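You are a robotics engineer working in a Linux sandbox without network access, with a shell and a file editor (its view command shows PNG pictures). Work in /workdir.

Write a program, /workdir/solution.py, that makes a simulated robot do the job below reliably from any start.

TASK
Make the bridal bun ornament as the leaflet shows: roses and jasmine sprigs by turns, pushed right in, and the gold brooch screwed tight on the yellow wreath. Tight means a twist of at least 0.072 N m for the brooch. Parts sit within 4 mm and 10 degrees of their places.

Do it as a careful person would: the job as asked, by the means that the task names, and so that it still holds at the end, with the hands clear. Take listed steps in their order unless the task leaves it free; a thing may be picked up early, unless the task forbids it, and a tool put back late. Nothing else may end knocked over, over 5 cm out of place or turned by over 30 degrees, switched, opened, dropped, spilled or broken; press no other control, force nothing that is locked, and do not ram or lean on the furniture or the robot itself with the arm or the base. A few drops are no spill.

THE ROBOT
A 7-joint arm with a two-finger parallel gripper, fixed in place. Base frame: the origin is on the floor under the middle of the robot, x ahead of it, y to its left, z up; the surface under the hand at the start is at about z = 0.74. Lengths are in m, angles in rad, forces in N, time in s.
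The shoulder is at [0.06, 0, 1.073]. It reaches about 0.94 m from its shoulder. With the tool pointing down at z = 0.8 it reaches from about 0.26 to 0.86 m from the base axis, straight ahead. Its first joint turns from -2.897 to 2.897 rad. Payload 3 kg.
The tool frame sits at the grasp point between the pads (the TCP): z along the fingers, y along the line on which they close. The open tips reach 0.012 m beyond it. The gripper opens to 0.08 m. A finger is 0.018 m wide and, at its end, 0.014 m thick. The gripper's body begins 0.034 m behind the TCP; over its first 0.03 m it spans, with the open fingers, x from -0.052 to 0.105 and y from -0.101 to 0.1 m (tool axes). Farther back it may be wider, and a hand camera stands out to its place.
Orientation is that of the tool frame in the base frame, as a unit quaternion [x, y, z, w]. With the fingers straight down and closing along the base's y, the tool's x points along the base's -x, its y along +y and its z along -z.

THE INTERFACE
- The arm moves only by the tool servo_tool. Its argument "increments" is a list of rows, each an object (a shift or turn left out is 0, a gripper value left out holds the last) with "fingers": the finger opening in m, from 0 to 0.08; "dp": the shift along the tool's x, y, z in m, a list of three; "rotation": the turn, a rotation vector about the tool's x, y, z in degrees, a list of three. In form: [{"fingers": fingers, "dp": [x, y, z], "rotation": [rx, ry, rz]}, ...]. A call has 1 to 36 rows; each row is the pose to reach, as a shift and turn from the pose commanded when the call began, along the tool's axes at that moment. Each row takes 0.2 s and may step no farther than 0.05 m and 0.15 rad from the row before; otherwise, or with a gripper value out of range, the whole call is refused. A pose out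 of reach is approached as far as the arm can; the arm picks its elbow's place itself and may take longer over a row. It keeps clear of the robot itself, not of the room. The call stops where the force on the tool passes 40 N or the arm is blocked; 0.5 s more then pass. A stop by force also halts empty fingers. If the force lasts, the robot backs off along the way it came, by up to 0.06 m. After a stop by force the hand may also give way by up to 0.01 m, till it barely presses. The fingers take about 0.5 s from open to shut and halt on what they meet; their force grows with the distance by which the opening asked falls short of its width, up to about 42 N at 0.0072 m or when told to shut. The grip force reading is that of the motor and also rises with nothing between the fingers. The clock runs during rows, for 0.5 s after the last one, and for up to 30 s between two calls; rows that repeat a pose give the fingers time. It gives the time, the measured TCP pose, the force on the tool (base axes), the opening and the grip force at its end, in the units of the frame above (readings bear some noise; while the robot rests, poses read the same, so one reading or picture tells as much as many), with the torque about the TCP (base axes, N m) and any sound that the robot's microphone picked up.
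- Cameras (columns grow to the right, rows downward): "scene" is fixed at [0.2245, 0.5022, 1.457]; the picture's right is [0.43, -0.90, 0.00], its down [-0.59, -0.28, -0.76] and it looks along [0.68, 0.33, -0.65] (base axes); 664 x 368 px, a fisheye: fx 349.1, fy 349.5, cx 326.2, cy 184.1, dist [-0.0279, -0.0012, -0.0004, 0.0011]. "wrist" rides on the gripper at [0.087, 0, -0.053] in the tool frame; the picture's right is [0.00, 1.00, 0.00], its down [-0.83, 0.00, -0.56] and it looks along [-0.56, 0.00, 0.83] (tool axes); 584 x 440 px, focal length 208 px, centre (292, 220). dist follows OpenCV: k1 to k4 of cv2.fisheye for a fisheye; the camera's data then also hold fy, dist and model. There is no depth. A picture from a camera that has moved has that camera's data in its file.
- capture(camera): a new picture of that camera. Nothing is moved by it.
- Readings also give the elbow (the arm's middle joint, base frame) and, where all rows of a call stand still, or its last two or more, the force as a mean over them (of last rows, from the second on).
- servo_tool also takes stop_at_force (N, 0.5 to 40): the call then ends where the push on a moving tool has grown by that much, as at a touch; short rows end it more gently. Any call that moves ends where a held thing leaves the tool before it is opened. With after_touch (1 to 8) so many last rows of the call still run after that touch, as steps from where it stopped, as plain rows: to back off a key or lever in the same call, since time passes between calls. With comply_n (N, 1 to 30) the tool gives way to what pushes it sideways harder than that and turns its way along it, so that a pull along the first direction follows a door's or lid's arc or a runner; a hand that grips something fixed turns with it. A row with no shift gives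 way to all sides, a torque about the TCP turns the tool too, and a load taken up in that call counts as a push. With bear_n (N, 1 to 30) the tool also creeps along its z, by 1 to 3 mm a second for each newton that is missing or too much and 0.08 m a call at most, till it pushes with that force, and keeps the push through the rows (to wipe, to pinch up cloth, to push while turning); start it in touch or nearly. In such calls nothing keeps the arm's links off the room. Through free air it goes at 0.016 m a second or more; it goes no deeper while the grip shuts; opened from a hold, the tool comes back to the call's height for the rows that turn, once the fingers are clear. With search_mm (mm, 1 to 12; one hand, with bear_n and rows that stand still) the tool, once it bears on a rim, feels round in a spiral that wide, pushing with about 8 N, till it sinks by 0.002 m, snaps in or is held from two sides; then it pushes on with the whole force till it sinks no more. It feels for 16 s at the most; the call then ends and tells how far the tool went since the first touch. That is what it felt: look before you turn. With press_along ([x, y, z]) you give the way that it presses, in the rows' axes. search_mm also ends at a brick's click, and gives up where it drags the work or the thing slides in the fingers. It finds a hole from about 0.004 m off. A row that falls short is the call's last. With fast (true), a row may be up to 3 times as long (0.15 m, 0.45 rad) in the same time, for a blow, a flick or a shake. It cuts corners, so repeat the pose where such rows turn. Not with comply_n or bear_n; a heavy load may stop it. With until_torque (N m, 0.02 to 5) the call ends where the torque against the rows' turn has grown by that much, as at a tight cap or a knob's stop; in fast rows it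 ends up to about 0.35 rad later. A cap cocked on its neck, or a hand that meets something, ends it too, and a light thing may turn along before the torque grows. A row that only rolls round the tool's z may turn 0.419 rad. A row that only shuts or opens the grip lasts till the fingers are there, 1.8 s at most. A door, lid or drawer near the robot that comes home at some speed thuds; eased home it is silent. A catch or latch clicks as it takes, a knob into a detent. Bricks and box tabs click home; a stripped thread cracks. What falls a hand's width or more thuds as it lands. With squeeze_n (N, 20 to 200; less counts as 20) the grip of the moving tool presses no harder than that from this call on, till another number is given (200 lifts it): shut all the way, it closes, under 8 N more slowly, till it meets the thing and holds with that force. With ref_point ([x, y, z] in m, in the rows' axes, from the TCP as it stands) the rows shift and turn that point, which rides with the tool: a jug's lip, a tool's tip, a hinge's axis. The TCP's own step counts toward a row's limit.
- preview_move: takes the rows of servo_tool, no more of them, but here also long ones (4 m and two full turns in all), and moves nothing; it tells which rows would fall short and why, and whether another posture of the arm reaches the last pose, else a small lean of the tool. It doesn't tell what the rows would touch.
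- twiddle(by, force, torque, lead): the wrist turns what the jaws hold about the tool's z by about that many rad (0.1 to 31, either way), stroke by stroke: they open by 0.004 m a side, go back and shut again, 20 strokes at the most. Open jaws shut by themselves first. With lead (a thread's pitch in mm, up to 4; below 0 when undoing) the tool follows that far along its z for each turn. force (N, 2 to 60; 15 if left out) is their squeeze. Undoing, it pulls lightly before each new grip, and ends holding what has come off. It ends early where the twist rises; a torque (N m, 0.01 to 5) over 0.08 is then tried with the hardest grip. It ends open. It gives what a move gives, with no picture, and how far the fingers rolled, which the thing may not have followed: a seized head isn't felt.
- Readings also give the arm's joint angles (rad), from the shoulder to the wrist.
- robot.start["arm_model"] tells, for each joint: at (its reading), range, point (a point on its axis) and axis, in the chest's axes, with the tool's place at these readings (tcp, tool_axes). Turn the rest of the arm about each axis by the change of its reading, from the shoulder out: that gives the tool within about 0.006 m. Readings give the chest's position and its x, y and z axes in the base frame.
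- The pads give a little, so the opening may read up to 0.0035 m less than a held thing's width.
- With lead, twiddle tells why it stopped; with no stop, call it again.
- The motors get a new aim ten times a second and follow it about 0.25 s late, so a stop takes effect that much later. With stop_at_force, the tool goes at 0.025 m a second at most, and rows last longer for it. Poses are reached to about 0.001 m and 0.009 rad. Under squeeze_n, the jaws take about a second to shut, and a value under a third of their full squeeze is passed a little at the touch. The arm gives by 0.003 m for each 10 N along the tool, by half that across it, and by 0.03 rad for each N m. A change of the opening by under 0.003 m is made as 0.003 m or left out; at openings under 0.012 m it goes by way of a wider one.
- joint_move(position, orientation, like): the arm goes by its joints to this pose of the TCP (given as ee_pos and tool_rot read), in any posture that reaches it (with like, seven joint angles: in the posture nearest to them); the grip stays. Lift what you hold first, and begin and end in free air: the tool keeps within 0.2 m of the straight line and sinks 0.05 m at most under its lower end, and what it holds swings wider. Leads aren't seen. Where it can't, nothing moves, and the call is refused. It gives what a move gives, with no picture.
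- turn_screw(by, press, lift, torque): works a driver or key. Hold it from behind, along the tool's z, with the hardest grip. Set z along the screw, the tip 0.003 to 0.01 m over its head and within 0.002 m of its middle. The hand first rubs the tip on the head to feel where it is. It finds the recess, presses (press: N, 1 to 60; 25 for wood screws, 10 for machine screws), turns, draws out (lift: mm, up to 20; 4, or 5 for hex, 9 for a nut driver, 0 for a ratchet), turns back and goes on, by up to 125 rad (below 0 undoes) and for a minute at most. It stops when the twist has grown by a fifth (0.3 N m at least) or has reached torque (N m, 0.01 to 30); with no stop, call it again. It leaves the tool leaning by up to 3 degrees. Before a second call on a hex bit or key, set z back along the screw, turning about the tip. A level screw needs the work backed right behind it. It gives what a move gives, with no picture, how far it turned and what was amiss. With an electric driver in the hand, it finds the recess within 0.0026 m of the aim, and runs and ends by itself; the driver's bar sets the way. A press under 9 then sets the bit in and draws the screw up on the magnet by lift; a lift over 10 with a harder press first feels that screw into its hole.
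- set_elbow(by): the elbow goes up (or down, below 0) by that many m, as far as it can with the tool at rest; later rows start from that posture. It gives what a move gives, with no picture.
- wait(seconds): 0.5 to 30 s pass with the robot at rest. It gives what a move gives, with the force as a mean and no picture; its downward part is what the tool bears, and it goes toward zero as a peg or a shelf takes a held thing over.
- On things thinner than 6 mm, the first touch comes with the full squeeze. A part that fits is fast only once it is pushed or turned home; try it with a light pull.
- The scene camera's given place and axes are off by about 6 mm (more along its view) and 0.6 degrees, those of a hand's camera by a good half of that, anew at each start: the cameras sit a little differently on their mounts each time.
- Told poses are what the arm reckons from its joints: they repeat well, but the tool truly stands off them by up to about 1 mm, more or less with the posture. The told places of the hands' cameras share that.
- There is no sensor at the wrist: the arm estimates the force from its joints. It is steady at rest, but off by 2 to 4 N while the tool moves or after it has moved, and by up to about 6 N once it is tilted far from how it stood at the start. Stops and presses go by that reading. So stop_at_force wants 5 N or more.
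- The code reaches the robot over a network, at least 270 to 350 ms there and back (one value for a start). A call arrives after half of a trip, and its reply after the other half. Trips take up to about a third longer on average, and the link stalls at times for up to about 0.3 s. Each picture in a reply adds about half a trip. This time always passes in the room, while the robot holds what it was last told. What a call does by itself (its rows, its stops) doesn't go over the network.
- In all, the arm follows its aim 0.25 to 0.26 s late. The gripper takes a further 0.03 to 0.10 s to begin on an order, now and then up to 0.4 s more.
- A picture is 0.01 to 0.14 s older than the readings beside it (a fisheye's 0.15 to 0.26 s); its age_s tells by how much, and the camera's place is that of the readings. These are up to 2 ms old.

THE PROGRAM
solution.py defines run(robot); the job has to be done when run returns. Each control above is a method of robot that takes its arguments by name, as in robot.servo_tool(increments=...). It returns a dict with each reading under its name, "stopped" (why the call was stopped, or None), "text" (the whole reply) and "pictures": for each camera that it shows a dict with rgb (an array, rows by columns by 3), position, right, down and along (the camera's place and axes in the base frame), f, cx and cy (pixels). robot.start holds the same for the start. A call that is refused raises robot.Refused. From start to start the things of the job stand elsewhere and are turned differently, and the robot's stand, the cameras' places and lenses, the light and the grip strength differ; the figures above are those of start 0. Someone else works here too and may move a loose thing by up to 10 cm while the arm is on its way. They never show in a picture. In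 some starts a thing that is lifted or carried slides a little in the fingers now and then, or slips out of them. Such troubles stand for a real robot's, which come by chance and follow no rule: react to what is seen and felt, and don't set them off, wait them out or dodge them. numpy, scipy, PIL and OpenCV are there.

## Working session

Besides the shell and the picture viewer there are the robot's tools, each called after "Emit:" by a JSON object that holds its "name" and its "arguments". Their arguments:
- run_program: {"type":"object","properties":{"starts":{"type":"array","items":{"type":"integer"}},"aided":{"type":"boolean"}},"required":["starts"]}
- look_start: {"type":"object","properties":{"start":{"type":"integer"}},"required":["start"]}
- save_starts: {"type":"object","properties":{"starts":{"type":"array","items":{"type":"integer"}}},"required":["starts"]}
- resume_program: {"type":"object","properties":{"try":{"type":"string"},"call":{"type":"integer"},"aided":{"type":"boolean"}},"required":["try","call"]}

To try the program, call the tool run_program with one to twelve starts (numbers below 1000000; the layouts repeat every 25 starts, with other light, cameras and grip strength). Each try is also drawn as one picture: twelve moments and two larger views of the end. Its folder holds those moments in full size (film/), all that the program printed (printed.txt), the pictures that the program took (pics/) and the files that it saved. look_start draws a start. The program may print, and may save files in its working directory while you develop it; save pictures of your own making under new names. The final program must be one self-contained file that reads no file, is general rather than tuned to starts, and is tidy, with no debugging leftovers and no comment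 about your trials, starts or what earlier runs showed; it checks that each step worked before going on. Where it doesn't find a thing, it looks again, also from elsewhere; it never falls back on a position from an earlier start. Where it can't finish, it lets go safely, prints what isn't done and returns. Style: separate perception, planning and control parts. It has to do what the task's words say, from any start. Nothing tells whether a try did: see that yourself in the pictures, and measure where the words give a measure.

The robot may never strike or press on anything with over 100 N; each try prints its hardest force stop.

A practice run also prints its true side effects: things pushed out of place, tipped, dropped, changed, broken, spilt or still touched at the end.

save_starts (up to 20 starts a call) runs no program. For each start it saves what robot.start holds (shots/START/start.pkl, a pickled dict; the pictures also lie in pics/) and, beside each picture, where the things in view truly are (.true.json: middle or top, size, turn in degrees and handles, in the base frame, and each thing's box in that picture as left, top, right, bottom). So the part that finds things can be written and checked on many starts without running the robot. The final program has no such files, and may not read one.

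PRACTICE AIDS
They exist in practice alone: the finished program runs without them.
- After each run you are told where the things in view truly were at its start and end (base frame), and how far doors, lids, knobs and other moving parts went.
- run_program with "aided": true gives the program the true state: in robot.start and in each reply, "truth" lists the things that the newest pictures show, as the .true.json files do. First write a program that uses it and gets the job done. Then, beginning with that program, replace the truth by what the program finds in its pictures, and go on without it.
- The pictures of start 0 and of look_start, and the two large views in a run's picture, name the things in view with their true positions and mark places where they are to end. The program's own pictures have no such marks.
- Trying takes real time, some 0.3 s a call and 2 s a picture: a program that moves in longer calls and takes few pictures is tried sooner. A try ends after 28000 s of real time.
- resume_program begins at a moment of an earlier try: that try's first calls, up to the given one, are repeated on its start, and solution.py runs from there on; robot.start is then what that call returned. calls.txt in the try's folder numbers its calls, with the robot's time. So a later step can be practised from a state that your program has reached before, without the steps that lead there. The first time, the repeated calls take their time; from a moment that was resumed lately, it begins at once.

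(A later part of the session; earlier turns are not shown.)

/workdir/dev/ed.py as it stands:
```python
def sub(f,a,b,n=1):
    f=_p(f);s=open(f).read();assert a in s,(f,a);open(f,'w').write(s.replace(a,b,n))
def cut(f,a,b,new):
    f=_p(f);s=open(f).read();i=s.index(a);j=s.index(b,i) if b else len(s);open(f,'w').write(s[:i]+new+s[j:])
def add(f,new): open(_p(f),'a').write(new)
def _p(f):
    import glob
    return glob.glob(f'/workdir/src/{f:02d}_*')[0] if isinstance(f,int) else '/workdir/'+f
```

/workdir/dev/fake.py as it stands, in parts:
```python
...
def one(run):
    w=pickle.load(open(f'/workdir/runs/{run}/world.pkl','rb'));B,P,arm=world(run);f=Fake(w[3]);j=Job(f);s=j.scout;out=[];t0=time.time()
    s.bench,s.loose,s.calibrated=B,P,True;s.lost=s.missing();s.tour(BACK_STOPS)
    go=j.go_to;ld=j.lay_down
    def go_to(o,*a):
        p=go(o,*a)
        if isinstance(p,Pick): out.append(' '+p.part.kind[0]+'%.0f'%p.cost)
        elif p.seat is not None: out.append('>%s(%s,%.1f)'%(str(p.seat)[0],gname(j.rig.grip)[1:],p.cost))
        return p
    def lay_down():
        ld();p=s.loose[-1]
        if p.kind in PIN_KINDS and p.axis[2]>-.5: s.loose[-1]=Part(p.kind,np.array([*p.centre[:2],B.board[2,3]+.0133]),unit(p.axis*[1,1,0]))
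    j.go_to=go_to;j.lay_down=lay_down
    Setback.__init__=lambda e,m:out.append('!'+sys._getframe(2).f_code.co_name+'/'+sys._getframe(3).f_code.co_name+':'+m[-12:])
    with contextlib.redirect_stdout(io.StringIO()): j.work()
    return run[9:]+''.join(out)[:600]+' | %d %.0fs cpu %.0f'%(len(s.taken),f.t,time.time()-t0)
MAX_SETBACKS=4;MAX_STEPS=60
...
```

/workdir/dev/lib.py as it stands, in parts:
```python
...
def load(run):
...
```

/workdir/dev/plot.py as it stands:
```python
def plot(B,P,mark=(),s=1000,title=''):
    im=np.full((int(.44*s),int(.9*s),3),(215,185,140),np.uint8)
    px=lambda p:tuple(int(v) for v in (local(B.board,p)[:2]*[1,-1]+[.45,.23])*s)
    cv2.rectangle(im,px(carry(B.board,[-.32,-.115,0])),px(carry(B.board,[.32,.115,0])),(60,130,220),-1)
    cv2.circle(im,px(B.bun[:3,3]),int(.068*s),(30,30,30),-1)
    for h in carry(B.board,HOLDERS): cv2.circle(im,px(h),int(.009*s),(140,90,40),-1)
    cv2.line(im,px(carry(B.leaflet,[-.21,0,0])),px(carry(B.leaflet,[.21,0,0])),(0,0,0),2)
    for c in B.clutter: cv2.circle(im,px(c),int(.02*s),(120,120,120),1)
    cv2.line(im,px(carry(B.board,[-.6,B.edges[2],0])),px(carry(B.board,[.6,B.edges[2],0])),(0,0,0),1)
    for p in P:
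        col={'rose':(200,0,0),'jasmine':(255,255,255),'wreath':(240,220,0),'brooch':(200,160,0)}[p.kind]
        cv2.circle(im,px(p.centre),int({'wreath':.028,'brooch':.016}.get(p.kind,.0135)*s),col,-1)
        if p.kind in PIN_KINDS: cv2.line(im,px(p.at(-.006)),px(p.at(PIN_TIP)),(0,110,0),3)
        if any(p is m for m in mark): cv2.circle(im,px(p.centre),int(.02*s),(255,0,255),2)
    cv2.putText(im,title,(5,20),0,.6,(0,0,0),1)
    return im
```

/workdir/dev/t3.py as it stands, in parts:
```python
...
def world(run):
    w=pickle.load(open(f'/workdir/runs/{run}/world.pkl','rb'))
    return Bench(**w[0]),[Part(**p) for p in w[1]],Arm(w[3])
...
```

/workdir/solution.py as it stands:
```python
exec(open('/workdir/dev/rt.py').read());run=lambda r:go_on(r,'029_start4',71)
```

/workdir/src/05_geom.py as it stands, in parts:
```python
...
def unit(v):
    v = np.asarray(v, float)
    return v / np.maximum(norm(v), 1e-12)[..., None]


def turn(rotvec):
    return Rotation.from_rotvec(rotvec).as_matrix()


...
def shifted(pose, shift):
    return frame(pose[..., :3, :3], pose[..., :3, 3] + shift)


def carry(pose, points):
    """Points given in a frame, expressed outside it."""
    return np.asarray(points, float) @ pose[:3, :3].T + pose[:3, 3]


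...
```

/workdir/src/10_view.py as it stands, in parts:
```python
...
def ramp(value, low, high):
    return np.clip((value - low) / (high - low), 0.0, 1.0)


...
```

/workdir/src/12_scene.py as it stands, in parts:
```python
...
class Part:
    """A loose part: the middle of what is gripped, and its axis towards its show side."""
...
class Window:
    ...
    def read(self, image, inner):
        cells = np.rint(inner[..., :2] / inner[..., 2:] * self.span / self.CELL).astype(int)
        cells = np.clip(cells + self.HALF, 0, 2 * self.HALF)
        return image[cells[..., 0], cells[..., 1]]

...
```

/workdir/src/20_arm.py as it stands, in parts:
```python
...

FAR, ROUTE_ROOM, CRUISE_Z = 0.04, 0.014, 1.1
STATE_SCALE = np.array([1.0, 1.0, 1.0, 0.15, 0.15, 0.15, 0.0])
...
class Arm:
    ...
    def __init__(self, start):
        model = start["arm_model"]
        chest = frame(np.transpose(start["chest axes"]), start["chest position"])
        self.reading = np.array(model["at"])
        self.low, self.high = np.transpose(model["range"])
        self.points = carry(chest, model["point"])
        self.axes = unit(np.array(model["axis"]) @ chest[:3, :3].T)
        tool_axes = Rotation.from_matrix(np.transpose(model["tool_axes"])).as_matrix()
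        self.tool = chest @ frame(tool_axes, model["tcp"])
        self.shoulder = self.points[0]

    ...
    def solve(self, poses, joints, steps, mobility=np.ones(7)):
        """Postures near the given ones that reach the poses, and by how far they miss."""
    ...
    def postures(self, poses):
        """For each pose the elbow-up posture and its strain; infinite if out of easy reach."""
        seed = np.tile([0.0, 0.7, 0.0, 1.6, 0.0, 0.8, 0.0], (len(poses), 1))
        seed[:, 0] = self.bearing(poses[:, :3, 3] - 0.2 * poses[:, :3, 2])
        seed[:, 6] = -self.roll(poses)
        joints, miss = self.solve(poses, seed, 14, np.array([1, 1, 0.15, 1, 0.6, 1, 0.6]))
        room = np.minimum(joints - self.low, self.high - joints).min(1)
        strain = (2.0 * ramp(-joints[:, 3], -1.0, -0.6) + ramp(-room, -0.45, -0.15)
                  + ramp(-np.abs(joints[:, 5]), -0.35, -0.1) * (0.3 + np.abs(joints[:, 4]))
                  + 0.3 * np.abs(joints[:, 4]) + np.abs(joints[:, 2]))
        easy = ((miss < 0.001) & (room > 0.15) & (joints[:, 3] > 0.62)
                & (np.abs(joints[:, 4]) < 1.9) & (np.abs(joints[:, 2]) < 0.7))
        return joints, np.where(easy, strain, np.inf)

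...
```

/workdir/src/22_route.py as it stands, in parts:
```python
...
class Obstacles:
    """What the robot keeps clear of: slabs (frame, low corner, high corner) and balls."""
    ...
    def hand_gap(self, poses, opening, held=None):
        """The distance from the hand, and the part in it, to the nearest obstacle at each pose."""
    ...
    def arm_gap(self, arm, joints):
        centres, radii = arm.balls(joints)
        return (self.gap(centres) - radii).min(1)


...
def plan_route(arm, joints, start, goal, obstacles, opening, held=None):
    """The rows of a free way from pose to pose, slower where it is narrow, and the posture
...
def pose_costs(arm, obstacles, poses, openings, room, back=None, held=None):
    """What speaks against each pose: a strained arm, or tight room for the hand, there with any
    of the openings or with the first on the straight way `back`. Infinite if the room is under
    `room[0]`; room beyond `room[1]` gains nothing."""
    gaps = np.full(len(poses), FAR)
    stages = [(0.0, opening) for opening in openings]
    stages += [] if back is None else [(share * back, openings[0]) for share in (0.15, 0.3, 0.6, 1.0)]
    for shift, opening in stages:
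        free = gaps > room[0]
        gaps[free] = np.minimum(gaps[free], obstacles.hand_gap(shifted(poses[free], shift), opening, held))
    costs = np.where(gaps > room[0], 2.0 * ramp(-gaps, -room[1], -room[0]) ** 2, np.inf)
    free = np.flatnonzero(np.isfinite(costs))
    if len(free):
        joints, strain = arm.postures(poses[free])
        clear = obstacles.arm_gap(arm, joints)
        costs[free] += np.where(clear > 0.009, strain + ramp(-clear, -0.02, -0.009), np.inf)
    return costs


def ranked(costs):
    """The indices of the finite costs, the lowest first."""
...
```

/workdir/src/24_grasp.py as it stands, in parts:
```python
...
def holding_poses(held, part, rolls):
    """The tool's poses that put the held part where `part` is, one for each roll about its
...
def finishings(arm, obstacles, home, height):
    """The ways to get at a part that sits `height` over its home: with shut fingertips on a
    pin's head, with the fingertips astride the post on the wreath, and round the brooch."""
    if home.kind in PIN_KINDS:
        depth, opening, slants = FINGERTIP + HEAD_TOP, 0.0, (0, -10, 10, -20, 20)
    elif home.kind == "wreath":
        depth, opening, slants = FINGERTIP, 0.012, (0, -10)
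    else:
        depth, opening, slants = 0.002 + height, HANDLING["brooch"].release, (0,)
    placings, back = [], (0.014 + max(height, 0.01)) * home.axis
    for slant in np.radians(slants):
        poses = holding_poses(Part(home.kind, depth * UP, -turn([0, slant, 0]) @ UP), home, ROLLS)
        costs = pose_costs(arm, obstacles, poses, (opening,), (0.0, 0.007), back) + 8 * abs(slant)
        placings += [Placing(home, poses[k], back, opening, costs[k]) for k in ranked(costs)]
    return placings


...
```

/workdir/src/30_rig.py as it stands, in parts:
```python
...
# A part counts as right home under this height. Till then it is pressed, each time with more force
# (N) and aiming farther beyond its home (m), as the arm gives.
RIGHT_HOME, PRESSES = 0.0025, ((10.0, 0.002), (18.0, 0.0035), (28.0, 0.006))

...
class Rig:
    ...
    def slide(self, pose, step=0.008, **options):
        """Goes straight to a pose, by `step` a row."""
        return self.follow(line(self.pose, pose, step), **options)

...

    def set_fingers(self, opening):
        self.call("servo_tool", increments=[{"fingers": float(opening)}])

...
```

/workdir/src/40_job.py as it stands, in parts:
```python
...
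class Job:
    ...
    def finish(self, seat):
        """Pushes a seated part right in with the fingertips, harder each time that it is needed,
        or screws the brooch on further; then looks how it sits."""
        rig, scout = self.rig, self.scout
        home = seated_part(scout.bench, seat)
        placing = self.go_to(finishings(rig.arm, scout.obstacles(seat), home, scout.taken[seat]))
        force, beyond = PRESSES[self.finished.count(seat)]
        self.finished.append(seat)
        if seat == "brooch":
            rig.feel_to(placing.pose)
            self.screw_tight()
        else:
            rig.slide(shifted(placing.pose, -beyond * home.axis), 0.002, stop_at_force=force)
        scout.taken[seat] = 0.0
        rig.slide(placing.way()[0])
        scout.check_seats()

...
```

```bash
cd /workdir; cat /tmp/f.txt; cat > dev/d.sh <<'E'
#!/bin/bash
grep -v '^  ' /workdir/runs/$1*/dbg.txt -h | sed 's/TRUE err //;s/ tilt / t/;s/dtilt/dt/;s/glimpse //;s/ back [0-9]*//' | cut -c1-140
E
chmod +x dev/d.sh; dev/d.sh 033 | grep -v hover
```

```text
11 r15 j7 r1>8(60,0.3) r2>6(60,0.4) r1>2(40,0.1) r3>4(60,0.7) r6 r1>0(40,1.1) j0>1(-10,0.3) j0>5(10,0.3) j2>9(35,0.6) j1>3(20,0.4)!go_to/go_to: no free way j7 j2>7(40,1.2) w1>w(-30,0.7) b0>b(0,0.2) | 12 904s cpu 82
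22 r3>2(50,0.3) r7 r1>4(50,0.4) r3 r1>6(45,0.2) r4 r1>0(45,0.7) r9 r1>8(50,0.4) j0>5(0,0.3) j0>9(10,0.5) j6 j3>1(40,1.1) j8 j2>3(35,2.0)!go_to/go_to: no free way!go_to/go_to: no free way!go_to/go_to: no free way!go_to/go_to: no free way!go_to/go_to: no free way | 9 643s cpu 89
544s v2 TAKE jasmine [-221,99,14] t58 a35d6 c0.9 lean 23 [-0.9,0.8,1.1] dt -1 (59)
 bun 2 ('[-0.1,0.5,0.1]', 0.0)
562s v5 FIT 9 t25 c0.6 lean 38
 5 held ok 0.00 0.94 d[-0.3,-0.3,0.8] a35d7>a37d8 [-0.2,-0.8,-0.3] dt -0 (25)
 slide 6 4.2 [3.1,-1.6,2.8] dt 1 (24)
575s v7 FINISH [42,-20,73] t25 c0.4 lean 25
 bun 2 ('[0.0,-0.2,0.0]', 0.0)
587s v9 SEATS 0:0.0 2:-0.6 4:-0.2 6:-0.8 8:-0.8 9:0.5 
608s v11 TAKE jasmine [183,-59,13] t89 a-90d4 c3.6 lean 1 [-0.4,0.6,0.1] dt -1 (90)
628s v12 LAY_DOWN [250,-75,15] t90 c0.3 lean 0
654s v14 TAKE jasmine [246,-78,14] t70 a20d6 c1.1 lean 50 [0.0,0.9,0.6] dt -2 (72)
 bun 2 ('[-0.0,0.0,0.0]', 0.0)
674s v17 FIT 1 t25 c0.5 lean 32
 17 held ok 0.00 0.98 d[-0.4,-0.5,-0.6] a20d6>a22k3d6 [-0.5,-0.1,-0.6] dt -2 (27)
 slide 18 4.6 [0.6,0.0,3.0] dt 2 (23)
688s v19 FINISH [42,41,73] t25 c0.2 lean 25
 bun 2 ('[0.1,-0.4,0.0]', 0.0)
699s v21 SEATS 0:-0.3 2:-0.6 4:-0.2 6:0.0 8:-0.5 9:0.5 1:2.4 
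710s v23 TAKE jasmine [-124,109,12] t91 a100d6 c3.8 lean 9 [-0.3,1.2,0.5] dt 1 (90)
725s v24 LAY_DOWN [-275,-75,15] t90 c0.8 lean 10
748s v26 TAKE jasmine [-275,-75,13] t91 a35d6 c2.2 lean 56 [-0.5,0.2,0.7] dt 1 (90)
 bun 2 ('[-0.4,0.3,0.0]', -0.0)
771s v29 FIT 3 t25 c0.9 lean 38
 29 held ok 0.00 0.96 d[0.7,-0.6,-0.0] a35d6>a37k-2d6 [-0.6,1.0,-0.3] dt -2 (27)
 slide 30 4.2 [3.3,-1.1,2.8] dt 1 (24)
786s v31 FINISH [-17,60,73] t25 c1.8 lean 15
 bun 2 ('[0.4,-0.1,0.0]', -0.1)
797s v33 SEATS 0:-0.6 2:-0.7 4:-0.5 6:0.1 8:-0.8 9:0.3 1:2.4 3:3.3 
802s v33 FINISH [-16,60,73] t25 c2.0 lean 16
 bun 2 ('[0.0,-0.1,-0.0]', 0.1)
813s v35 SEATS 0:-1.1 2:-0.6 4:-1.2 6:-0.3 8:-0.8 9:-0.0 1:1.7 3:0.1 
825s v37 TAKE jasmine [148,-21,13] t89 a110d6 c4.8 lean 21 [0.5,0.8,0.8] dt -1 (90)
838s v38 LAY_DOWN [250,-75,15] t100 c0.8 lean 10
859s v40 TAKE jasmine [244,-81,14] t71 a20d6 c1.3 lean 51 [-0.3,0.3,0.3] dt -1 (72)
 bun 2 ('[0.1,0.1,-0.0]', 0.0)
878s v43 FIT 5 t25 c0.6 lean 32
 43 held ok 0.00 0.91 d[0.3,0.4,-0.5] a20d7>a20d6 [-0.2,-1.0,-0.1] dt -0 (25)
 slide 44 2.6 [1.9,0.6,1.9] dt 1 (24)
892s v45 FINISH [-52,10,73] t25 c0.2 lean 25
 bun 2 ('[-0.0,-0.0,-0.0]', -0.0)
903s v47 SEATS 0:-0.8 2:-0.3 4:-1.1 6:-0.2 8:-0.7 9:0.2 1:1.9 3:0.1 5:1.7 
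925s v49 TAKE jasmine [164,-167,-4] t180 a-160d9 c7.5 lean 20 [-0.3,0.1,-0.7] dt -0 (180)
946s v50 LAY_DOWN [275,-75,15] t100 c1.4 lean 60
972s v52 TAKE jasmine [282,-74,13] t71 a35d6 c2.0 lean 36 [0.5,0.8,0.2] dt -1 (72)
 bun 2 ('[-0.3,0.1,-0.0]', -0.2)
1014s v55 FIT 7 t25 c1.2 lean 35
 55 held ok 0.00 0.99 d[-0.6,-0.2,0.2] a35d6>a36d7 [0.7,0.1,-1.3] dt 0 (25)
 slide 56 4.6 [3.5,0.1,3.0] dt -0 (25)
1028s v57 FINISH [-16,-40,73] t25 c1.2 lean 25
 bun 2 ('[0.2,0.0,-0.0]', 0.0)
1040s v59 SEATS 0:-0.8 2:-0.2 4:-0.6 6:-0.8 8:-0.7 9:0.4 1:2.5 3:-0.2 5:1.7 7:1.6 
1052s v61 TAKE wreath [-275,0,20] t0 a-30d4 c0.9 lean 30 [-0.3,0.7,-0.5] dt 0 (0)
 bun 2 ('[0.1,0.1,-0.0]', 0.0)
1072s v64 FIT wreath t0 c0.6 lean 30
 64 held ok  d[-0.3,-0.2,-0.2] a-30d4>a-30d4 [-0.5,-0.0,0.4] dt 0 (0)
 65 held ok  d[0.0,-0.4,0.0] a-30d4>a-30d4 [-1.1,0.4,0.2] dt -1 (1)
 bun 2 ('[0.6,-0.3,0.0]', 0.0)
1085s v68 SEATS 0:-0.9 2:-0.7 4:-0.1 6:-0.2 8:-0.5 9:0.4 1:2.4 3:0.8 5:2.3 7:2.0 wreath:-0.4 
1096s v70 TAKE brooch [271,0,26] t0 a-0d2 c0.2 lean 0 [-0.3,0.1,0.4] dt 0 (0)
 bun 2 ('[0.6,0.2,0.0]', 0.0)
1113s v73 FIT brooch t0 c0.2 lean 0
 73 held ok  d[0.7,0.0,0.0] a0d2>a0d2 [-0.7,0.3,-0.7] dt -1 (1)
 74 held ok  d[-1.5,-0.1,-0.0] a0d2>a0d2 [0.5,-0.3,0.6] dt 0 (0)
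 bun 2 ('[-0.2,-0.5,0.0]', 0.0)
1300s v77 SEATS 0:-0.6 2:-1.0 4:-0.7 6:-1.0 8:-0.5 9:0.5 1:2.6 3:0.3 5:1.8 7:1.8 wreath:0.0 brooch:-1.2 
1305s v77 FINISH [44,40,73] t25 c0.2 lean 25
 bun 2 ('[0.0,-0.0,0.0]', 0.0)
1316s v79 SEATS 0:-0.9 2:-1.1 4:-0.6 6:-0.9 8:-0.4 9:0.5 1:1.4 3:0.2 5:2.0 7:1.9 wreath:0.0 brooch:-1.2 
1321s v80 END real 1810 cpu 57 taken 12 tight True
```

View /workdir/runs/033_start4/film.png

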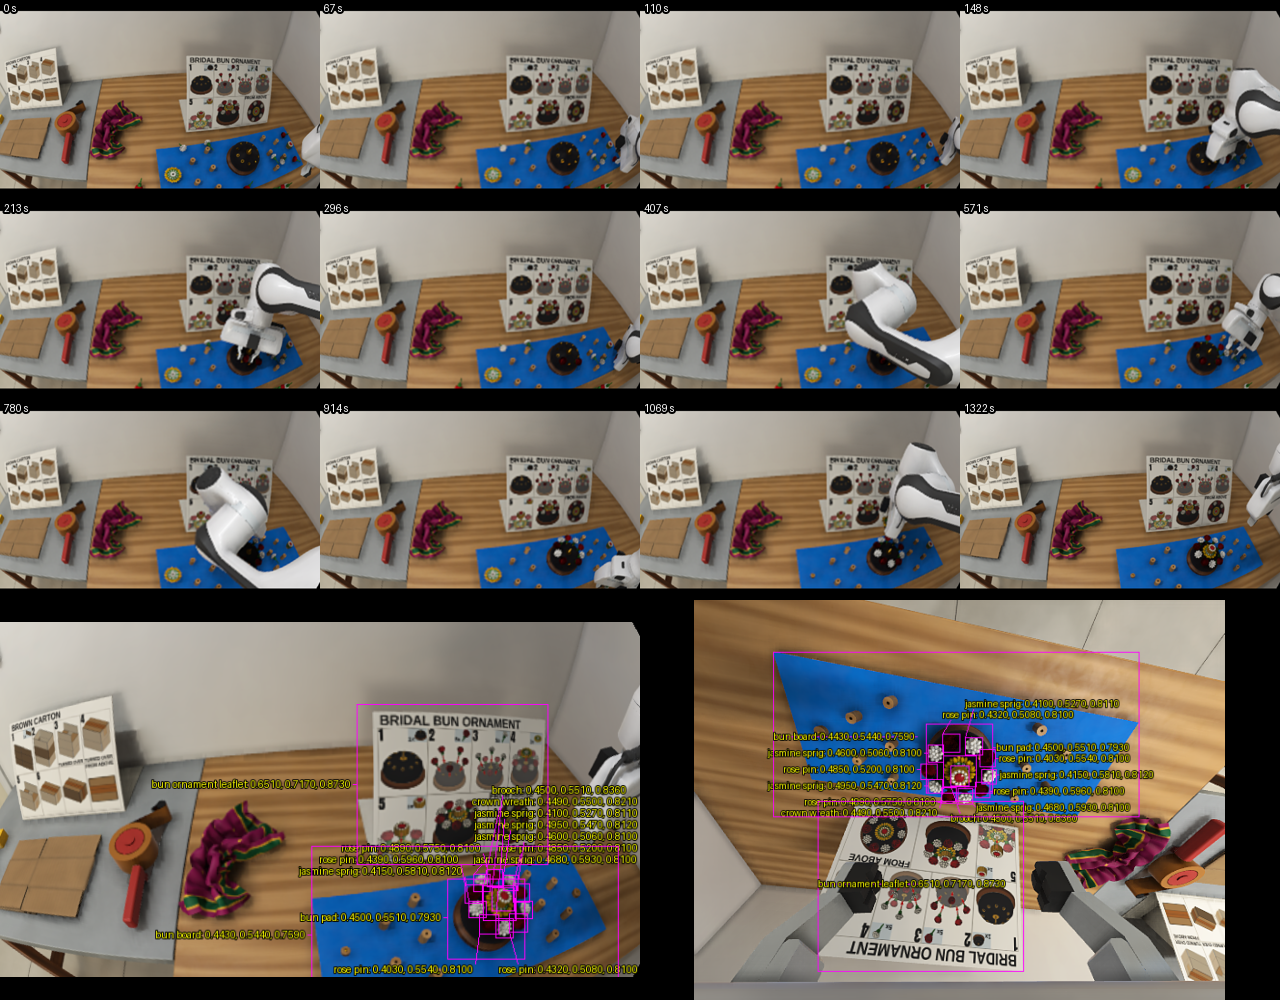

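```bash
cd /workdir && grep -A1 FINISH runs/033*/dbg.txt | grep -v '^--' | cut -c1-130; grep screw_tight runs/033*/dbg.txt | cut -c1-220; grep -B1 '^ slide' runs/033*/dbg.txt -B2 | grep bring_home | grep -v view | cut -c1-100; python - <<'E'
import pickle
L=pickle.load(open('/workdir/runs/033_start4/log.pkl','rb'))
for k in (8,20,32,34,46,58,76,78):
    print(k,[(t['centre'][2],t['tilt']) for t in L[k][1]['truth'] if 'jasm' in t['name'] and t['centre'][2]>.8])
E
```

```text
575s v7 FINISH [42,-20,73] tilt 25 c0.4 lean 25 back 35
  580.0 finish w0.0/25.7 F[-4,-4,4] err [-0.6,-0.5,2.0] 0.1    
688s v19 FINISH [42,41,73] tilt 25 c0.2 lean 25 back 36
  692.7 finish w0.0/25.6 F[2,-5,7] err [-0.2,0.7,4.0] 0.4    
786s v31 FINISH [-17,60,73] tilt 25 c1.8 lean 15 back 35
  790.9 finish w0.0/26.0 F[0,1,4] err [-0.4,0.0,3.9] 0.2    
802s v33 FINISH [-16,60,73] tilt 25 c2.0 lean 16 back 24
  806.2 finish w0.0/25.6 F[1,2,3] err [-0.0,0.1,3.0] 0.2    
892s v45 FINISH [-52,10,73] tilt 25 c0.2 lean 25 back 35
  896.6 finish w0.0/23.3 F[-3,1,4] err [-0.2,0.2,2.7] 0.2    
1028s v57 FINISH [-16,-40,73] tilt 25 c1.2 lean 25 back 35
  1032.9 finish w0.0/25.6 F[-5,-2,3] err [-0.9,0.1,3.1] 0.5    
1305s v77 FINISH [44,40,73] tilt 25 c0.2 lean 25 back 24
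  1308.7 finish w0.0/25.5 F[0,-2,6] err [-0.5,0.7,4.7] 0.4    
  1170.2 screw_tight w48.2/0.0 F[-1,-1,-1]    14.992 
  1231.3 screw_tight w48.2/0.0 F[-1,0,-2]    14.992 
  1279.3 screw_tight w48.7/0.2 F[0,-2,-3]  the twist at the wrist rose to the torque asked for  8.36 
  1291.4 screw_tight w47.6/0.1 F[-2,0,-1]  the twist at the wrist rose to the torque asked for  0.017 
  566.8 bring_home w20.7/2.5 F[-2,-4,4] err [0.4,-0.0,0.7] 0.2    
  678.6 bring_home w20.7/2.3 F[-2,-4,3] err [0.8,0.1,0.8] 0.4    
  776.4 bring_home w21.0/2.1 F[-1,0,-2] err [0.3,0.6,-0.1] 0.1    
  883.2 bring_home w20.4/3.0 F[-3,1,0] err [0.5,-0.2,1.4] 0.3    
  1018.7 bring_home w21.0/1.6 F[-2,1,-1] err [-0.3,0.6,0.4] 0.1    
8 [(0.811, 26)]
20 [(0.811, 26), (0.813, 23)]
32 [(0.813, 25), (0.811, 26), (0.813, 23)]
34 [(0.81, 25), (0.811, 26), (0.813, 23)]
46 [(0.812, 26), (0.81, 25), (0.811, 26), (0.813, 23)]
58 [(0.812, 26), (0.81, 25), (0.811, 26), (0.813, 23), (0.812, 25)]
76 [(0.812, 27), (0.81, 26), (0.81, 28), (0.813, 23), (0.811, 28)]
78 [(0.812, 27), (0.81, 26), (0.81, 28), (0.812, 24), (0.811, 28)]
```

```bash
cd /workdir && python - <<'E'
exec(open('dev/ed.py').read())
sub(30,'''    def set_fingers(''','''    def push_to(self, pose, force):
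        """Pushes on to a pose, unless the force grows by more than given; as the arm gives, it
        has to aim anew a few times."""
        way = unit(pose[:3, 3] - self.pose[:3, 3])
        for _ in range(3):
            if not self.slide(pose, 0.002, stop_at_force=force) or (pose - self.pose)[:3, 3] @ way < 0.001:
                return

    def set_fingers(''')
sub(30,"0.0025, ((10.0, 0.002), (18.0, 0.0035), (28.0, 0.006))","0.0018, ((11.0, 0.001), (18.0, 0.002), (28.0, 0.003))")
sub(30," (m), as the arm gives."," (m).")
sub(40,"rig.slide(shifted(placing.pose, -beyond * home.axis), 0.002, stop_at_force=force)","rig.push_to(shifted(placing.pose, -beyond * home.axis), force)")
sub('dev/fake.py',"    with contextlib","""    tv=j.rig.travel;cnt=[0]
    def travel(goals,O,opening=None):
        st=(j.rig.joints,j.rig.pose)
        try: return tv(goals,O,opening)
        except Setback:
            cnt[0]+=1
            if cnt[0]<2: pickle.dump((run,*st,goals,O.slabs,O.balls,opening or j.rig.opening,j.rig.held and (j.rig.held.kind,j.rig.held.centre,j.rig.held.axis)),open('/tmp/fail%s.pkl'%run.split('start')[1],'wb'))
            raise
    j.rig.travel=travel
    with contextlib""")
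sub('dev/fake.py',"sys._getframe(2).f_code.co_name+'/'+sys._getframe(3).f_code.co_name","sys._getframe(3).f_code.co_name+'/'+sys._getframe(4).f_code.co_name")
E
cat > dev/why.py <<'E'
exec(open('/workdir/dev/t3.py').read().split("def one")[0])
for n in sys.argv[1:]:
    run,q,pose,goals,sl,ba,op,held=pickle.load(open(f'/tmp/fail{n}.pkl','rb'));B,P,arm=world(run);O=Obstacles(sl,ba);held=held and Part(*held)
    print(n,'q',q.round(2),'goals',len(goals),'gap',O.hand_gap(pose[None],op,held),'armgap',O.arm_gap(arm,q[None]),held and held.kind)
    for g in goals[:2]:
        print(' goal q',arm.postures(g[:1])[0][0].round(2),arm.postures(g)[1].round(1),'gap',O.hand_gap(g[:1],op,held),O.arm_gap(arm,arm.postures(g)[0]))
        why=[];_t=track
        def tr(arm,j,poses,O):
            r=_t(arm,j,poses,O)
            if r is None:
                t=[j]
                for k,p in enumerate(poses):
                    x,m=arm.solve(p[None],t[-1][None],2);t.append(x[0]);room=np.minimum(x-arm.low,arm.high-x)[0]
                    if m[0]>.002 or room.min()<.06: why.append('%d/%d:%s'%(k,len(poses),'miss' if m[0]>.002 else 'j%d'%(room.argmin()+1)));break
                else: gp=O.arm_gap(arm,np.array(t));why.append('arm%d/%d'%(gp.argmin(),len(poses)))
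            return r
        track=tr;r=plan_route(arm,q,pose,g[0],O,op,held);print('  route',r and r[1].round(2),r and track(arm,r[1],g,O),why[:12]);track=_t
E
OMP_NUM_THREADS=1 python dev/fake.py 11 22; python dev/why.py 11 22
```

```text
11 r15 j7 r1>8(60,0.3) r2>6(60,0.4) r1>2(40,0.1) r3>4(60,0.7) r6 r1>0(40,1.1) j0>1(-10,0.3) j0>5(10,0.3) j2>9(35,0.6) j1>3(20,0.4)!go_to/go_to: no free way j7 j2>7(40,1.2) w1>w(-30,0.7) b0>b(0,0.2) | 12 900s cpu 69
22 r3>2(50,0.3) r7 r1>4(50,0.4) r3 r1>6(45,0.2) r4 r1>0(45,0.7) r9 r1>8(50,0.4) j0>5(0,0.3) j0>9(10,0.5) j6 j3>1(40,1.1) j8 j2>3(35,2.0)!go_to/go_to: no free way!go_to/go_to: no free way!go_to/go_to: no free way!go_to/go_to: no free way!go_to/go_to: no free way | 9 640s cpu 90
11 q [ 1.25  1.17 -0.24  0.72 -0.12  1.69  1.51] goals 90 gap [0.0099] armgap [0.0767] None
 goal q [ 1.06  1.28 -0.    0.47 -0.01  1.83  0.83] [inf 1.3 0.8] gap [0.0128] [0.057  0.0567 0.0576]
  route [ 1.07  1.28 -0.04  0.47  0.01  1.83  0.82] None ['1/3:miss']
 goal q [ 1.06  1.28 -0.    0.47 -0.01  1.83  0.65] [inf 1.3 0.8] gap [0.0138] [0.057  0.0567 0.0576]
  route [ 1.06  1.28 -0.02  0.47  0.    1.83  0.65] None ['1/3:miss']
22 q [ 1.25  1.13 -0.4   0.9  -0.11  1.14  0.79] goals 10 gap [0.0083] armgap [0.1415] None
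 goal q [ 0.96  1.31 -0.    0.43 -0.01  1.48 -0.14] [inf 1.6 0.9] gap [0.0118] [0.1367 0.1329 0.1186]
  route [ 0.99  1.27 -0.11  0.51  0.09  1.44 -0.16] None ['9/12:miss', '13/14:miss', '13/14:miss', '8/13:miss', '14/15:miss', '14/15:miss', '13/14:miss', '14/15:miss', '13/14:miss', '8/15:miss', '14/15:miss', '15/16:miss']
 goal q [ 0.98  1.27 -0.02  0.52 -0.05  1.44  0.05] [inf 1.5 0.9] gap [0.0117] [0.1394 0.1328 0.1185]
  route [ 1.    1.33 -0.11  0.41  0.04  1.49  0.03] None ['8/11:miss', '2/3:j4']
```

```bash
cd /workdir && python - <<'E'
exec(open('dev/ed.py').read())
sub(20,'''        self.points = carry(chest''','''        self.low[3] = max(self.low[3], STRAIGHT_ELBOW)
        self.points = carry(chest''')
sub(20,"2.0 * ramp(-joints[:, 3], -1.0, -0.6)","ramp(-joints[:, 3], -1.0, -0.6)")
sub(20,'''((miss < 0.001) & (room > 0.15) & (joints[:, 3] > 0.62)
                & (np.abs(joints[:, 4]) < 1.9) & (np.abs(joints[:, 2]) < 0.7))''','''(miss < 0.001) & (room > 0.15) & (np.abs(joints[:, 4]) < 1.9) & (np.abs(joints[:, 2]) < 0.7)''')
sub(20,"FAR, ROUTE_ROOM, CRUISE_Z = 0.04, 0.014, 1.1","FAR, ROUTE_ROOM, CRUISE_Z, STRAIGHT_ELBOW = 0.04, 0.014, 1.1, 0.47")
sub(22,'''-0.02, -0.009), np.inf)
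''','''-0.02, -0.009), np.inf)
        far_out = free[np.isfinite(costs[free]) & (joints[:, 3] < 1.1)]
        if back is not None and len(far_out):
            costs[far_out] += 0.2 * arm.postures(shifted(poses[far_out], back))[1]
''')
sub(24,"(0, -10, 10, -20, 20)\n","(0, -10, 10, -20, 20, -30, 30)\n")
sub(24,"        poses = holding_poses(Part(home.kind, depth * UP, -turn([0, slant, 0]) @ UP), home, ROLLS)\n","        touched = Part(home.kind, (depth + 0.005 * abs(slant)) * UP, -turn([0, slant, 0]) @ UP)\n        poses = holding_poses(touched, home, ROLLS)\n")
sub('dev/fake.py',"''.join(out)[:600]","''.join(o for o in out if '!' in o or o[0]==' ' and float(o[2:])>8 or o[0]=='>' and float(o[:-1].split(',')[1])>2.5)[:300]+' takes %d'%sum(o[0]==' ' for o in out)")
E
OMP_NUM_THREADS=1 python dev/fake.py $(seq 0 24) > /tmp/f.txt 2>&1; cat /tmp/f.txt
```

```text
Still running in the background as job /tmp/bash_jobs.1000/6df9759694d6 (pid 5479).
```

```bash
cat /tmp/f.txt
```

```text
0 takes 19 | 12 983s cpu 86
1 r9 j10 takes 22 | 12 1093s cpu 103
2 takes 18 | 11 995s cpu 76
3 r12 takes 17 | 12 884s cpu 54
4 takes 18 | 12 964s cpu 51
5 takes 19 | 12 1009s cpu 73
6 r14 takes 18 | 12 973s cpu 104
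7 r9 r10 takes 20 | 12 1038s cpu 133
8 takes 20 | 12 1001s cpu 104
9 takes 19 | 12 963s cpu 106
10 takes 22 | 12 1095s cpu 127
11 r14 takes 16 | 12 881s cpu 93
12 takes 20 | 12 1036s cpu 115
13 takes 19 | 12 981s cpu 95
14 r9 r13 j9 takes 24 | 12 1146s cpu 125
15 r9 takes 19 | 12 990s cpu 92
16 r9>1(50,2.6) takes 18 | 12 960s cpu 87
17 takes 19 | 12 956s cpu 96
18 takes 17 | 12 924s cpu 108
19 r11 takes 19 | 12 961s cpu 85
20 r17 takes 21 | 12 1035s cpu 78
21 j9 j10 j12 takes 23 | 12 1124s cpu 98
22 takes 19 | 12 984s cpu 98
23 takes 18 | 12 930s cpu 58
24 r9 r10 j9 takes 23 | 12 1115s cpu 88
```

```bash
cd /workdir && python - <<'E'
exec(open('/workdir/dev/t3.py').read().split("def one")[0])
A={r.split('start')[1]:r for r in open('/workdir/dev/all.txt').read().split()}
B,P,arm=world(A['2']);print(A['2'],[p.kind[0] for p in P])
E
echo "exec(open('/workdir/dev/rt.py').read())" > solution.py
```

```text
008_start2 ['w', 'b', 'j', 'r', 'j', 'r', 'r', 'j', 'r', 'j', 'j']
```

Emit:
{"name": "run_program", "arguments": {"starts": [27,28,36,45], "aided": true}}

```text
start 27: the program ran to its end; ended at 2144 s after 819 calls; force stops 0; side effects: juda jasmine1 broken; juda jasmine5 broken; picture: runs/034_start27/film.png
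truly, at the start (base frame, m): rose pin middle [0.653, 0.366, 0.756], turned 10.0 degrees; jasmine sprig middle [0.548, 0.437, 0.765], turned 124.0 degrees; rose pin middle [0.293, 0.436, 0.749], turned 49.0 degrees; jasmine sprig middle [0.402, 0.747, 0.765], turned -37.0 degrees; rose pin middle [0.367, 0.694, 0.765], turned -140.0 degrees; jasmine sprig middle [0.308, 0.717, 0.765], turned -16.0 degrees; rose pin middle [0.405, 0.321, 0.753], turned 28.0 degrees; jasmine sprig middle [0.4, 0.406, 0.766], turned 83.0 degrees; rose pin middle [0.458, 0.688, 0.765], turned -131.0 degrees; jasmine sprig middle [0.51, 0.366, 0.765], turned -125.0 degrees; crown wreath middle [0.213, 0.774, 0.768], turned -45.0 degrees; brooch middle [0.598, 0.389, 0.771], turned 135.0 degrees; bun pad middle [0.414, 0.587, 0.793], turned -45.0 degrees; bun board middle [0.407, 0.58, 0.759], turned -45.0 degrees
truly, at the end (base frame, m): rose pin middle [0.461, 0.611, 0.81], turned -64.0 degrees; jasmine sprig middle [0.421, 0.548, 0.81], turned -92.0 degrees; rose pin middle [0.373, 0.606, 0.81], turned -73.0 degrees; jasmine sprig middle [0.462, 0.582, 0.81], turned 152.0 degrees; rose pin middle [0.447, 0.559, 0.81], turned 78.0 degrees; jasmine sprig middle [0.374, 0.577, 0.828], turned -5.0 degrees; rose pin middle [0.393, 0.555, 0.81], turned 120.0 degrees; jasmine sprig middle [0.445, 0.636, 0.82], turned 110.0 degrees; rose pin middle [0.415, 0.641, 0.81], turned -173.0 degrees; jasmine sprig middle [0.389, 0.63, 0.81], turned 116.0 degrees; crown wreath middle [0.417, 0.594, 0.821], turned 149.0 degrees; brooch middle [0.418, 0.594, 0.836], turned -5.0 degrees; bun pad middle [0.418, 0.594, 0.793], turned -50.0 degrees; bun board middle [0.407, 0.58, 0.759], turned -45.0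 degrees; bun ornament leaflet middle [0.595, 0.789, 0.873], turned -51.0 degrees
Trying again: the bun is not where it was.
Trying again: the bun is not where it was.
Trying again: the jasmine is not in the fingers.
Trying again: the jasmine is not where it was.
Trying again: the jasmine is not in the fingers.
Trying again: the jasmine is not where it was.
Trying again: the hand met something on its way down.
Trying again: the jasmine is not in the fingers.
Trying again: the jasmine is not in the fingers.
Trying again: the rose is not where it was.
Not done: 2 x rose not fitted, 4 x jasmine not fitted.

start 28: the program ran to its end; ended at 1466 s after 603 calls; force stops 0; side effects: juda rose1 broken; juda rose2 broken; juda rose5 broken; juda jasmine5 broken; picture: runs/034_start28/film.png
truly, at the start (base frame, m): rose pin middle [0.324, 0.452, 0.753], turned -65.0 degrees; jasmine sprig middle [0.467, 0.52, 0.78], turned -5.0 degrees; rose pin middle [0.371, 0.825, 0.753], turned 84.0 degrees; jasmine sprig middle [0.318, 0.732, 0.765], turned 122.0 degrees; rose pin middle [0.271, 0.572, 0.765], turned -160.0 degrees; jasmine sprig middle [0.304, 0.82, 0.765], turned -37.0 degrees; rose pin middle [0.508, 0.362, 0.765], turned 48.0 degrees; jasmine sprig middle [0.391, 0.439, 0.757], turned -97.0 degrees; rose pin middle [0.506, 0.651, 0.756], turned 44.0 degrees; jasmine sprig middle [0.446, 0.379, 0.765], turned 151.0 degrees; crown wreath middle [0.177, 0.81, 0.768], turned -45.0 degrees; brooch middle [0.563, 0.424, 0.771], turned 135.0 degrees
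truly, at the end (base frame, m): rose pin middle [0.335, 0.631, 0.81], turned -180.0 degrees; jasmine sprig middle [0.351, 0.655, 0.81], turned -56.0 degrees; rose pin middle [0.411, 0.585, 0.81], turned -174.0 degrees; jasmine sprig middle [0.385, 0.575, 0.81], turned -90.0 degrees; rose pin middle [0.357, 0.58, 0.81], turned -63.0 degrees; jasmine sprig middle [0.339, 0.603, 0.811], turned -174.0 degrees; rose pin middle [0.423, 0.638, 0.81], turned 58.0 degrees; jasmine sprig middle [0.425, 0.61, 0.81], turned -95.0 degrees; rose pin middle [0.376, 0.667, 0.81], turned 2.0 degrees; jasmine sprig middle [0.405, 0.66, 0.811], turned -167.0 degrees; crown wreath middle [0.38, 0.619, 0.821], turned -117.0 degrees; brooch middle [0.381, 0.62, 0.836], turned 92.0 degrees; bun pad middle [0.381, 0.62, 0.793], turned -49.0 degrees; bun board middle [0.372, 0.615, 0.759], turned -45.0 degrees; bun ornament leaflet middle [0.597, 0.81, 0.873], turned -34.0 degrees
Trying again: the rose is not in the fingers.
Trying again: the rose is not in the fingers.
Trying again: the rose is not where it was.
Trying again: the rose is not in the fingers.
Trying again: the jasmine has slid in the fingers.
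Trying again: the jasmine is not where it was.
Trying again: the wreath is not in the fingers.
Trying again: the bun is not where it was.
The ornament is finished.

start 36: the program ran to its end; ended at 1263 s after 484 calls; force stops 0; side effects: juda jasmine4 broken; juda rose5 broken; picture: runs/034_start36/film.png
truly, at the start (base frame, m): rose pin middle [0.588, 0.392, 0.765], turned 141.0 degrees; jasmine sprig middle [0.467, 0.449, 0.78], turned -5.0 degrees; rose pin middle [0.151, 0.626, 0.765], turned 115.0 degrees; jasmine sprig middle [0.282, 0.662, 0.765], turned -94.0 degrees; rose pin middle [0.23, 0.798, 0.765], turned -7.0 degrees; jasmine sprig middle [0.318, 0.749, 0.778], turned -68.0 degrees; rose pin middle [0.434, 0.658, 0.754], turned 87.0 degrees; jasmine sprig middle [0.414, 0.396, 0.78], turned -125.0 degrees; rose pin middle [0.25, 0.46, 0.749], turned 175.0 degrees; jasmine sprig middle [0.413, 0.344, 0.757], turned -27.0 degrees; crown wreath middle [0.177, 0.739, 0.768], turned -45.0 degrees; brooch middle [0.563, 0.354, 0.771], turned 135.0 degrees
truly, at the end (base frame, m): rose pin middle [0.335, 0.558, 0.81], turned -65.0 degrees; jasmine sprig middle [0.425, 0.537, 0.811], turned 49.0 degrees; rose pin middle [0.356, 0.507, 0.81], turned -64.0 degrees; jasmine sprig middle [0.349, 0.582, 0.81], turned -28.0 degrees; rose pin middle [0.376, 0.593, 0.81], turned -146.0 degrees; jasmine sprig middle [0.404, 0.586, 0.811], turned 54.0 degrees; rose pin middle [0.459, 0.662, 0.765], turned -157.0 degrees; jasmine sprig middle [0.338, 0.53, 0.811], turned -59.0 degrees; rose pin middle [0.423, 0.565, 0.81], turned 39.0 degrees; jasmine sprig middle [0.384, 0.501, 0.811], turned 58.0 degrees; crown wreath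 middle [0.38, 0.547, 0.821], turned -66.0 degrees; brooch middle [0.38, 0.547, 0.836], turned 121.0 degrees; bun pad middle [0.38, 0.547, 0.793], turned -49.0 degrees; bun board middle [0.372, 0.544, 0.759], turned -45.0 degrees; bun ornament leaflet middle [0.533, 0.744, 0.873], turned -45.0 degrees
Trying again: the rose is not in the fingers.
Trying again: the rose is not in the fingers.
Trying again: the jasmine is not where it was.
Trying again: the rose is not in the fingers.
Trying again: the rose is not in the fingers.
Trying again: the rose is not in the fingers.
Trying again: there is no room for the hand.
Not done: 1 x rose not fitted.

start 45: the program ran to its end; ended at 1400 s after 563 calls; force stops 0; side effects: none; picture: runs/034_start45/film.png
truly, at the start (base frame, m): rose pin middle [0.719, 0.508, 0.753], turned -133.0 degrees; jasmine sprig middle [0.542, 0.466, 0.765], turned -135.0 degrees; rose pin middle [0.543, 0.681, 0.763], turned -3.0 degrees; jasmine sprig middle [0.385, 0.677, 0.765], turned 46.0 degrees; rose pin middle [0.561, 0.505, 0.765], turned -50.0 degrees; jasmine sprig middle [0.346, 0.779, 0.765], turned 12.0 degrees; rose pin middle [0.376, 0.471, 0.765], turned -138.0 degrees; jasmine sprig middle [0.452, 0.337, 0.766], turned -90.0 degrees; rose pin middle [0.233, 0.597, 0.765], turned 177.0 degrees; jasmine sprig middle [0.516, 0.33, 0.765], turned 150.0 degrees; crown wreath middle [0.248, 0.739, 0.768], turned -45.0 degrees; brooch middle [0.634, 0.354, 0.771], turned 135.0 degrees; bun pad middle [0.45, 0.552, 0.793], turned -45.0 degrees; bun board middle [0.443, 0.544, 0.759], turned -45.0 degrees
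truly, at the end (base frame, m): rose pin middle [0.487, 0.513, 0.81], turned 162.0 degrees; jasmine sprig middle [0.497, 0.54, 0.81], turned -7.0 degrees; rose pin middle [0.551, 0.686, 0.766], turned 0.0 degrees; jasmine sprig middle [0.463, 0.497, 0.81], turned 39.0 degrees; rose pin middle [0.489, 0.567, 0.81], turned -163.0 degrees; jasmine sprig middle [0.414, 0.571, 0.81], turned -63.0 degrees; rose pin middle [0.404, 0.544, 0.81], turned -155.0 degrees; jasmine sprig middle [0.467, 0.584, 0.811], turned -62.0 degrees; rose pin middle [0.438, 0.586, 0.81], turned -131.0 degrees; jasmine sprig middle [0.413, 0.516, 0.81], turned -117.0 degrees; crown wreath middle [0.45, 0.542, 0.821], turned 176.0 degrees; brooch middle [0.451, 0.542, 0.836], turned -51.0 degrees; bun pad middle [0.451, 0.542, 0.793], turned -110.0 degrees; bun board middle [0.443, 0.544, 0.759], turned -45.0 degrees; bun ornament leaflet middle [0.628, 0.77, 0.873], turned -45.0 degrees
Trying again: the rose is not in the fingers.
Trying again: there is no room for the hand.
Trying again: the wreath is not in the fingers.
Trying again: the brooch has slid in the fingers.
Trying again: the bun is not where it was.
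Not done: 2 x rose not fitted.
```

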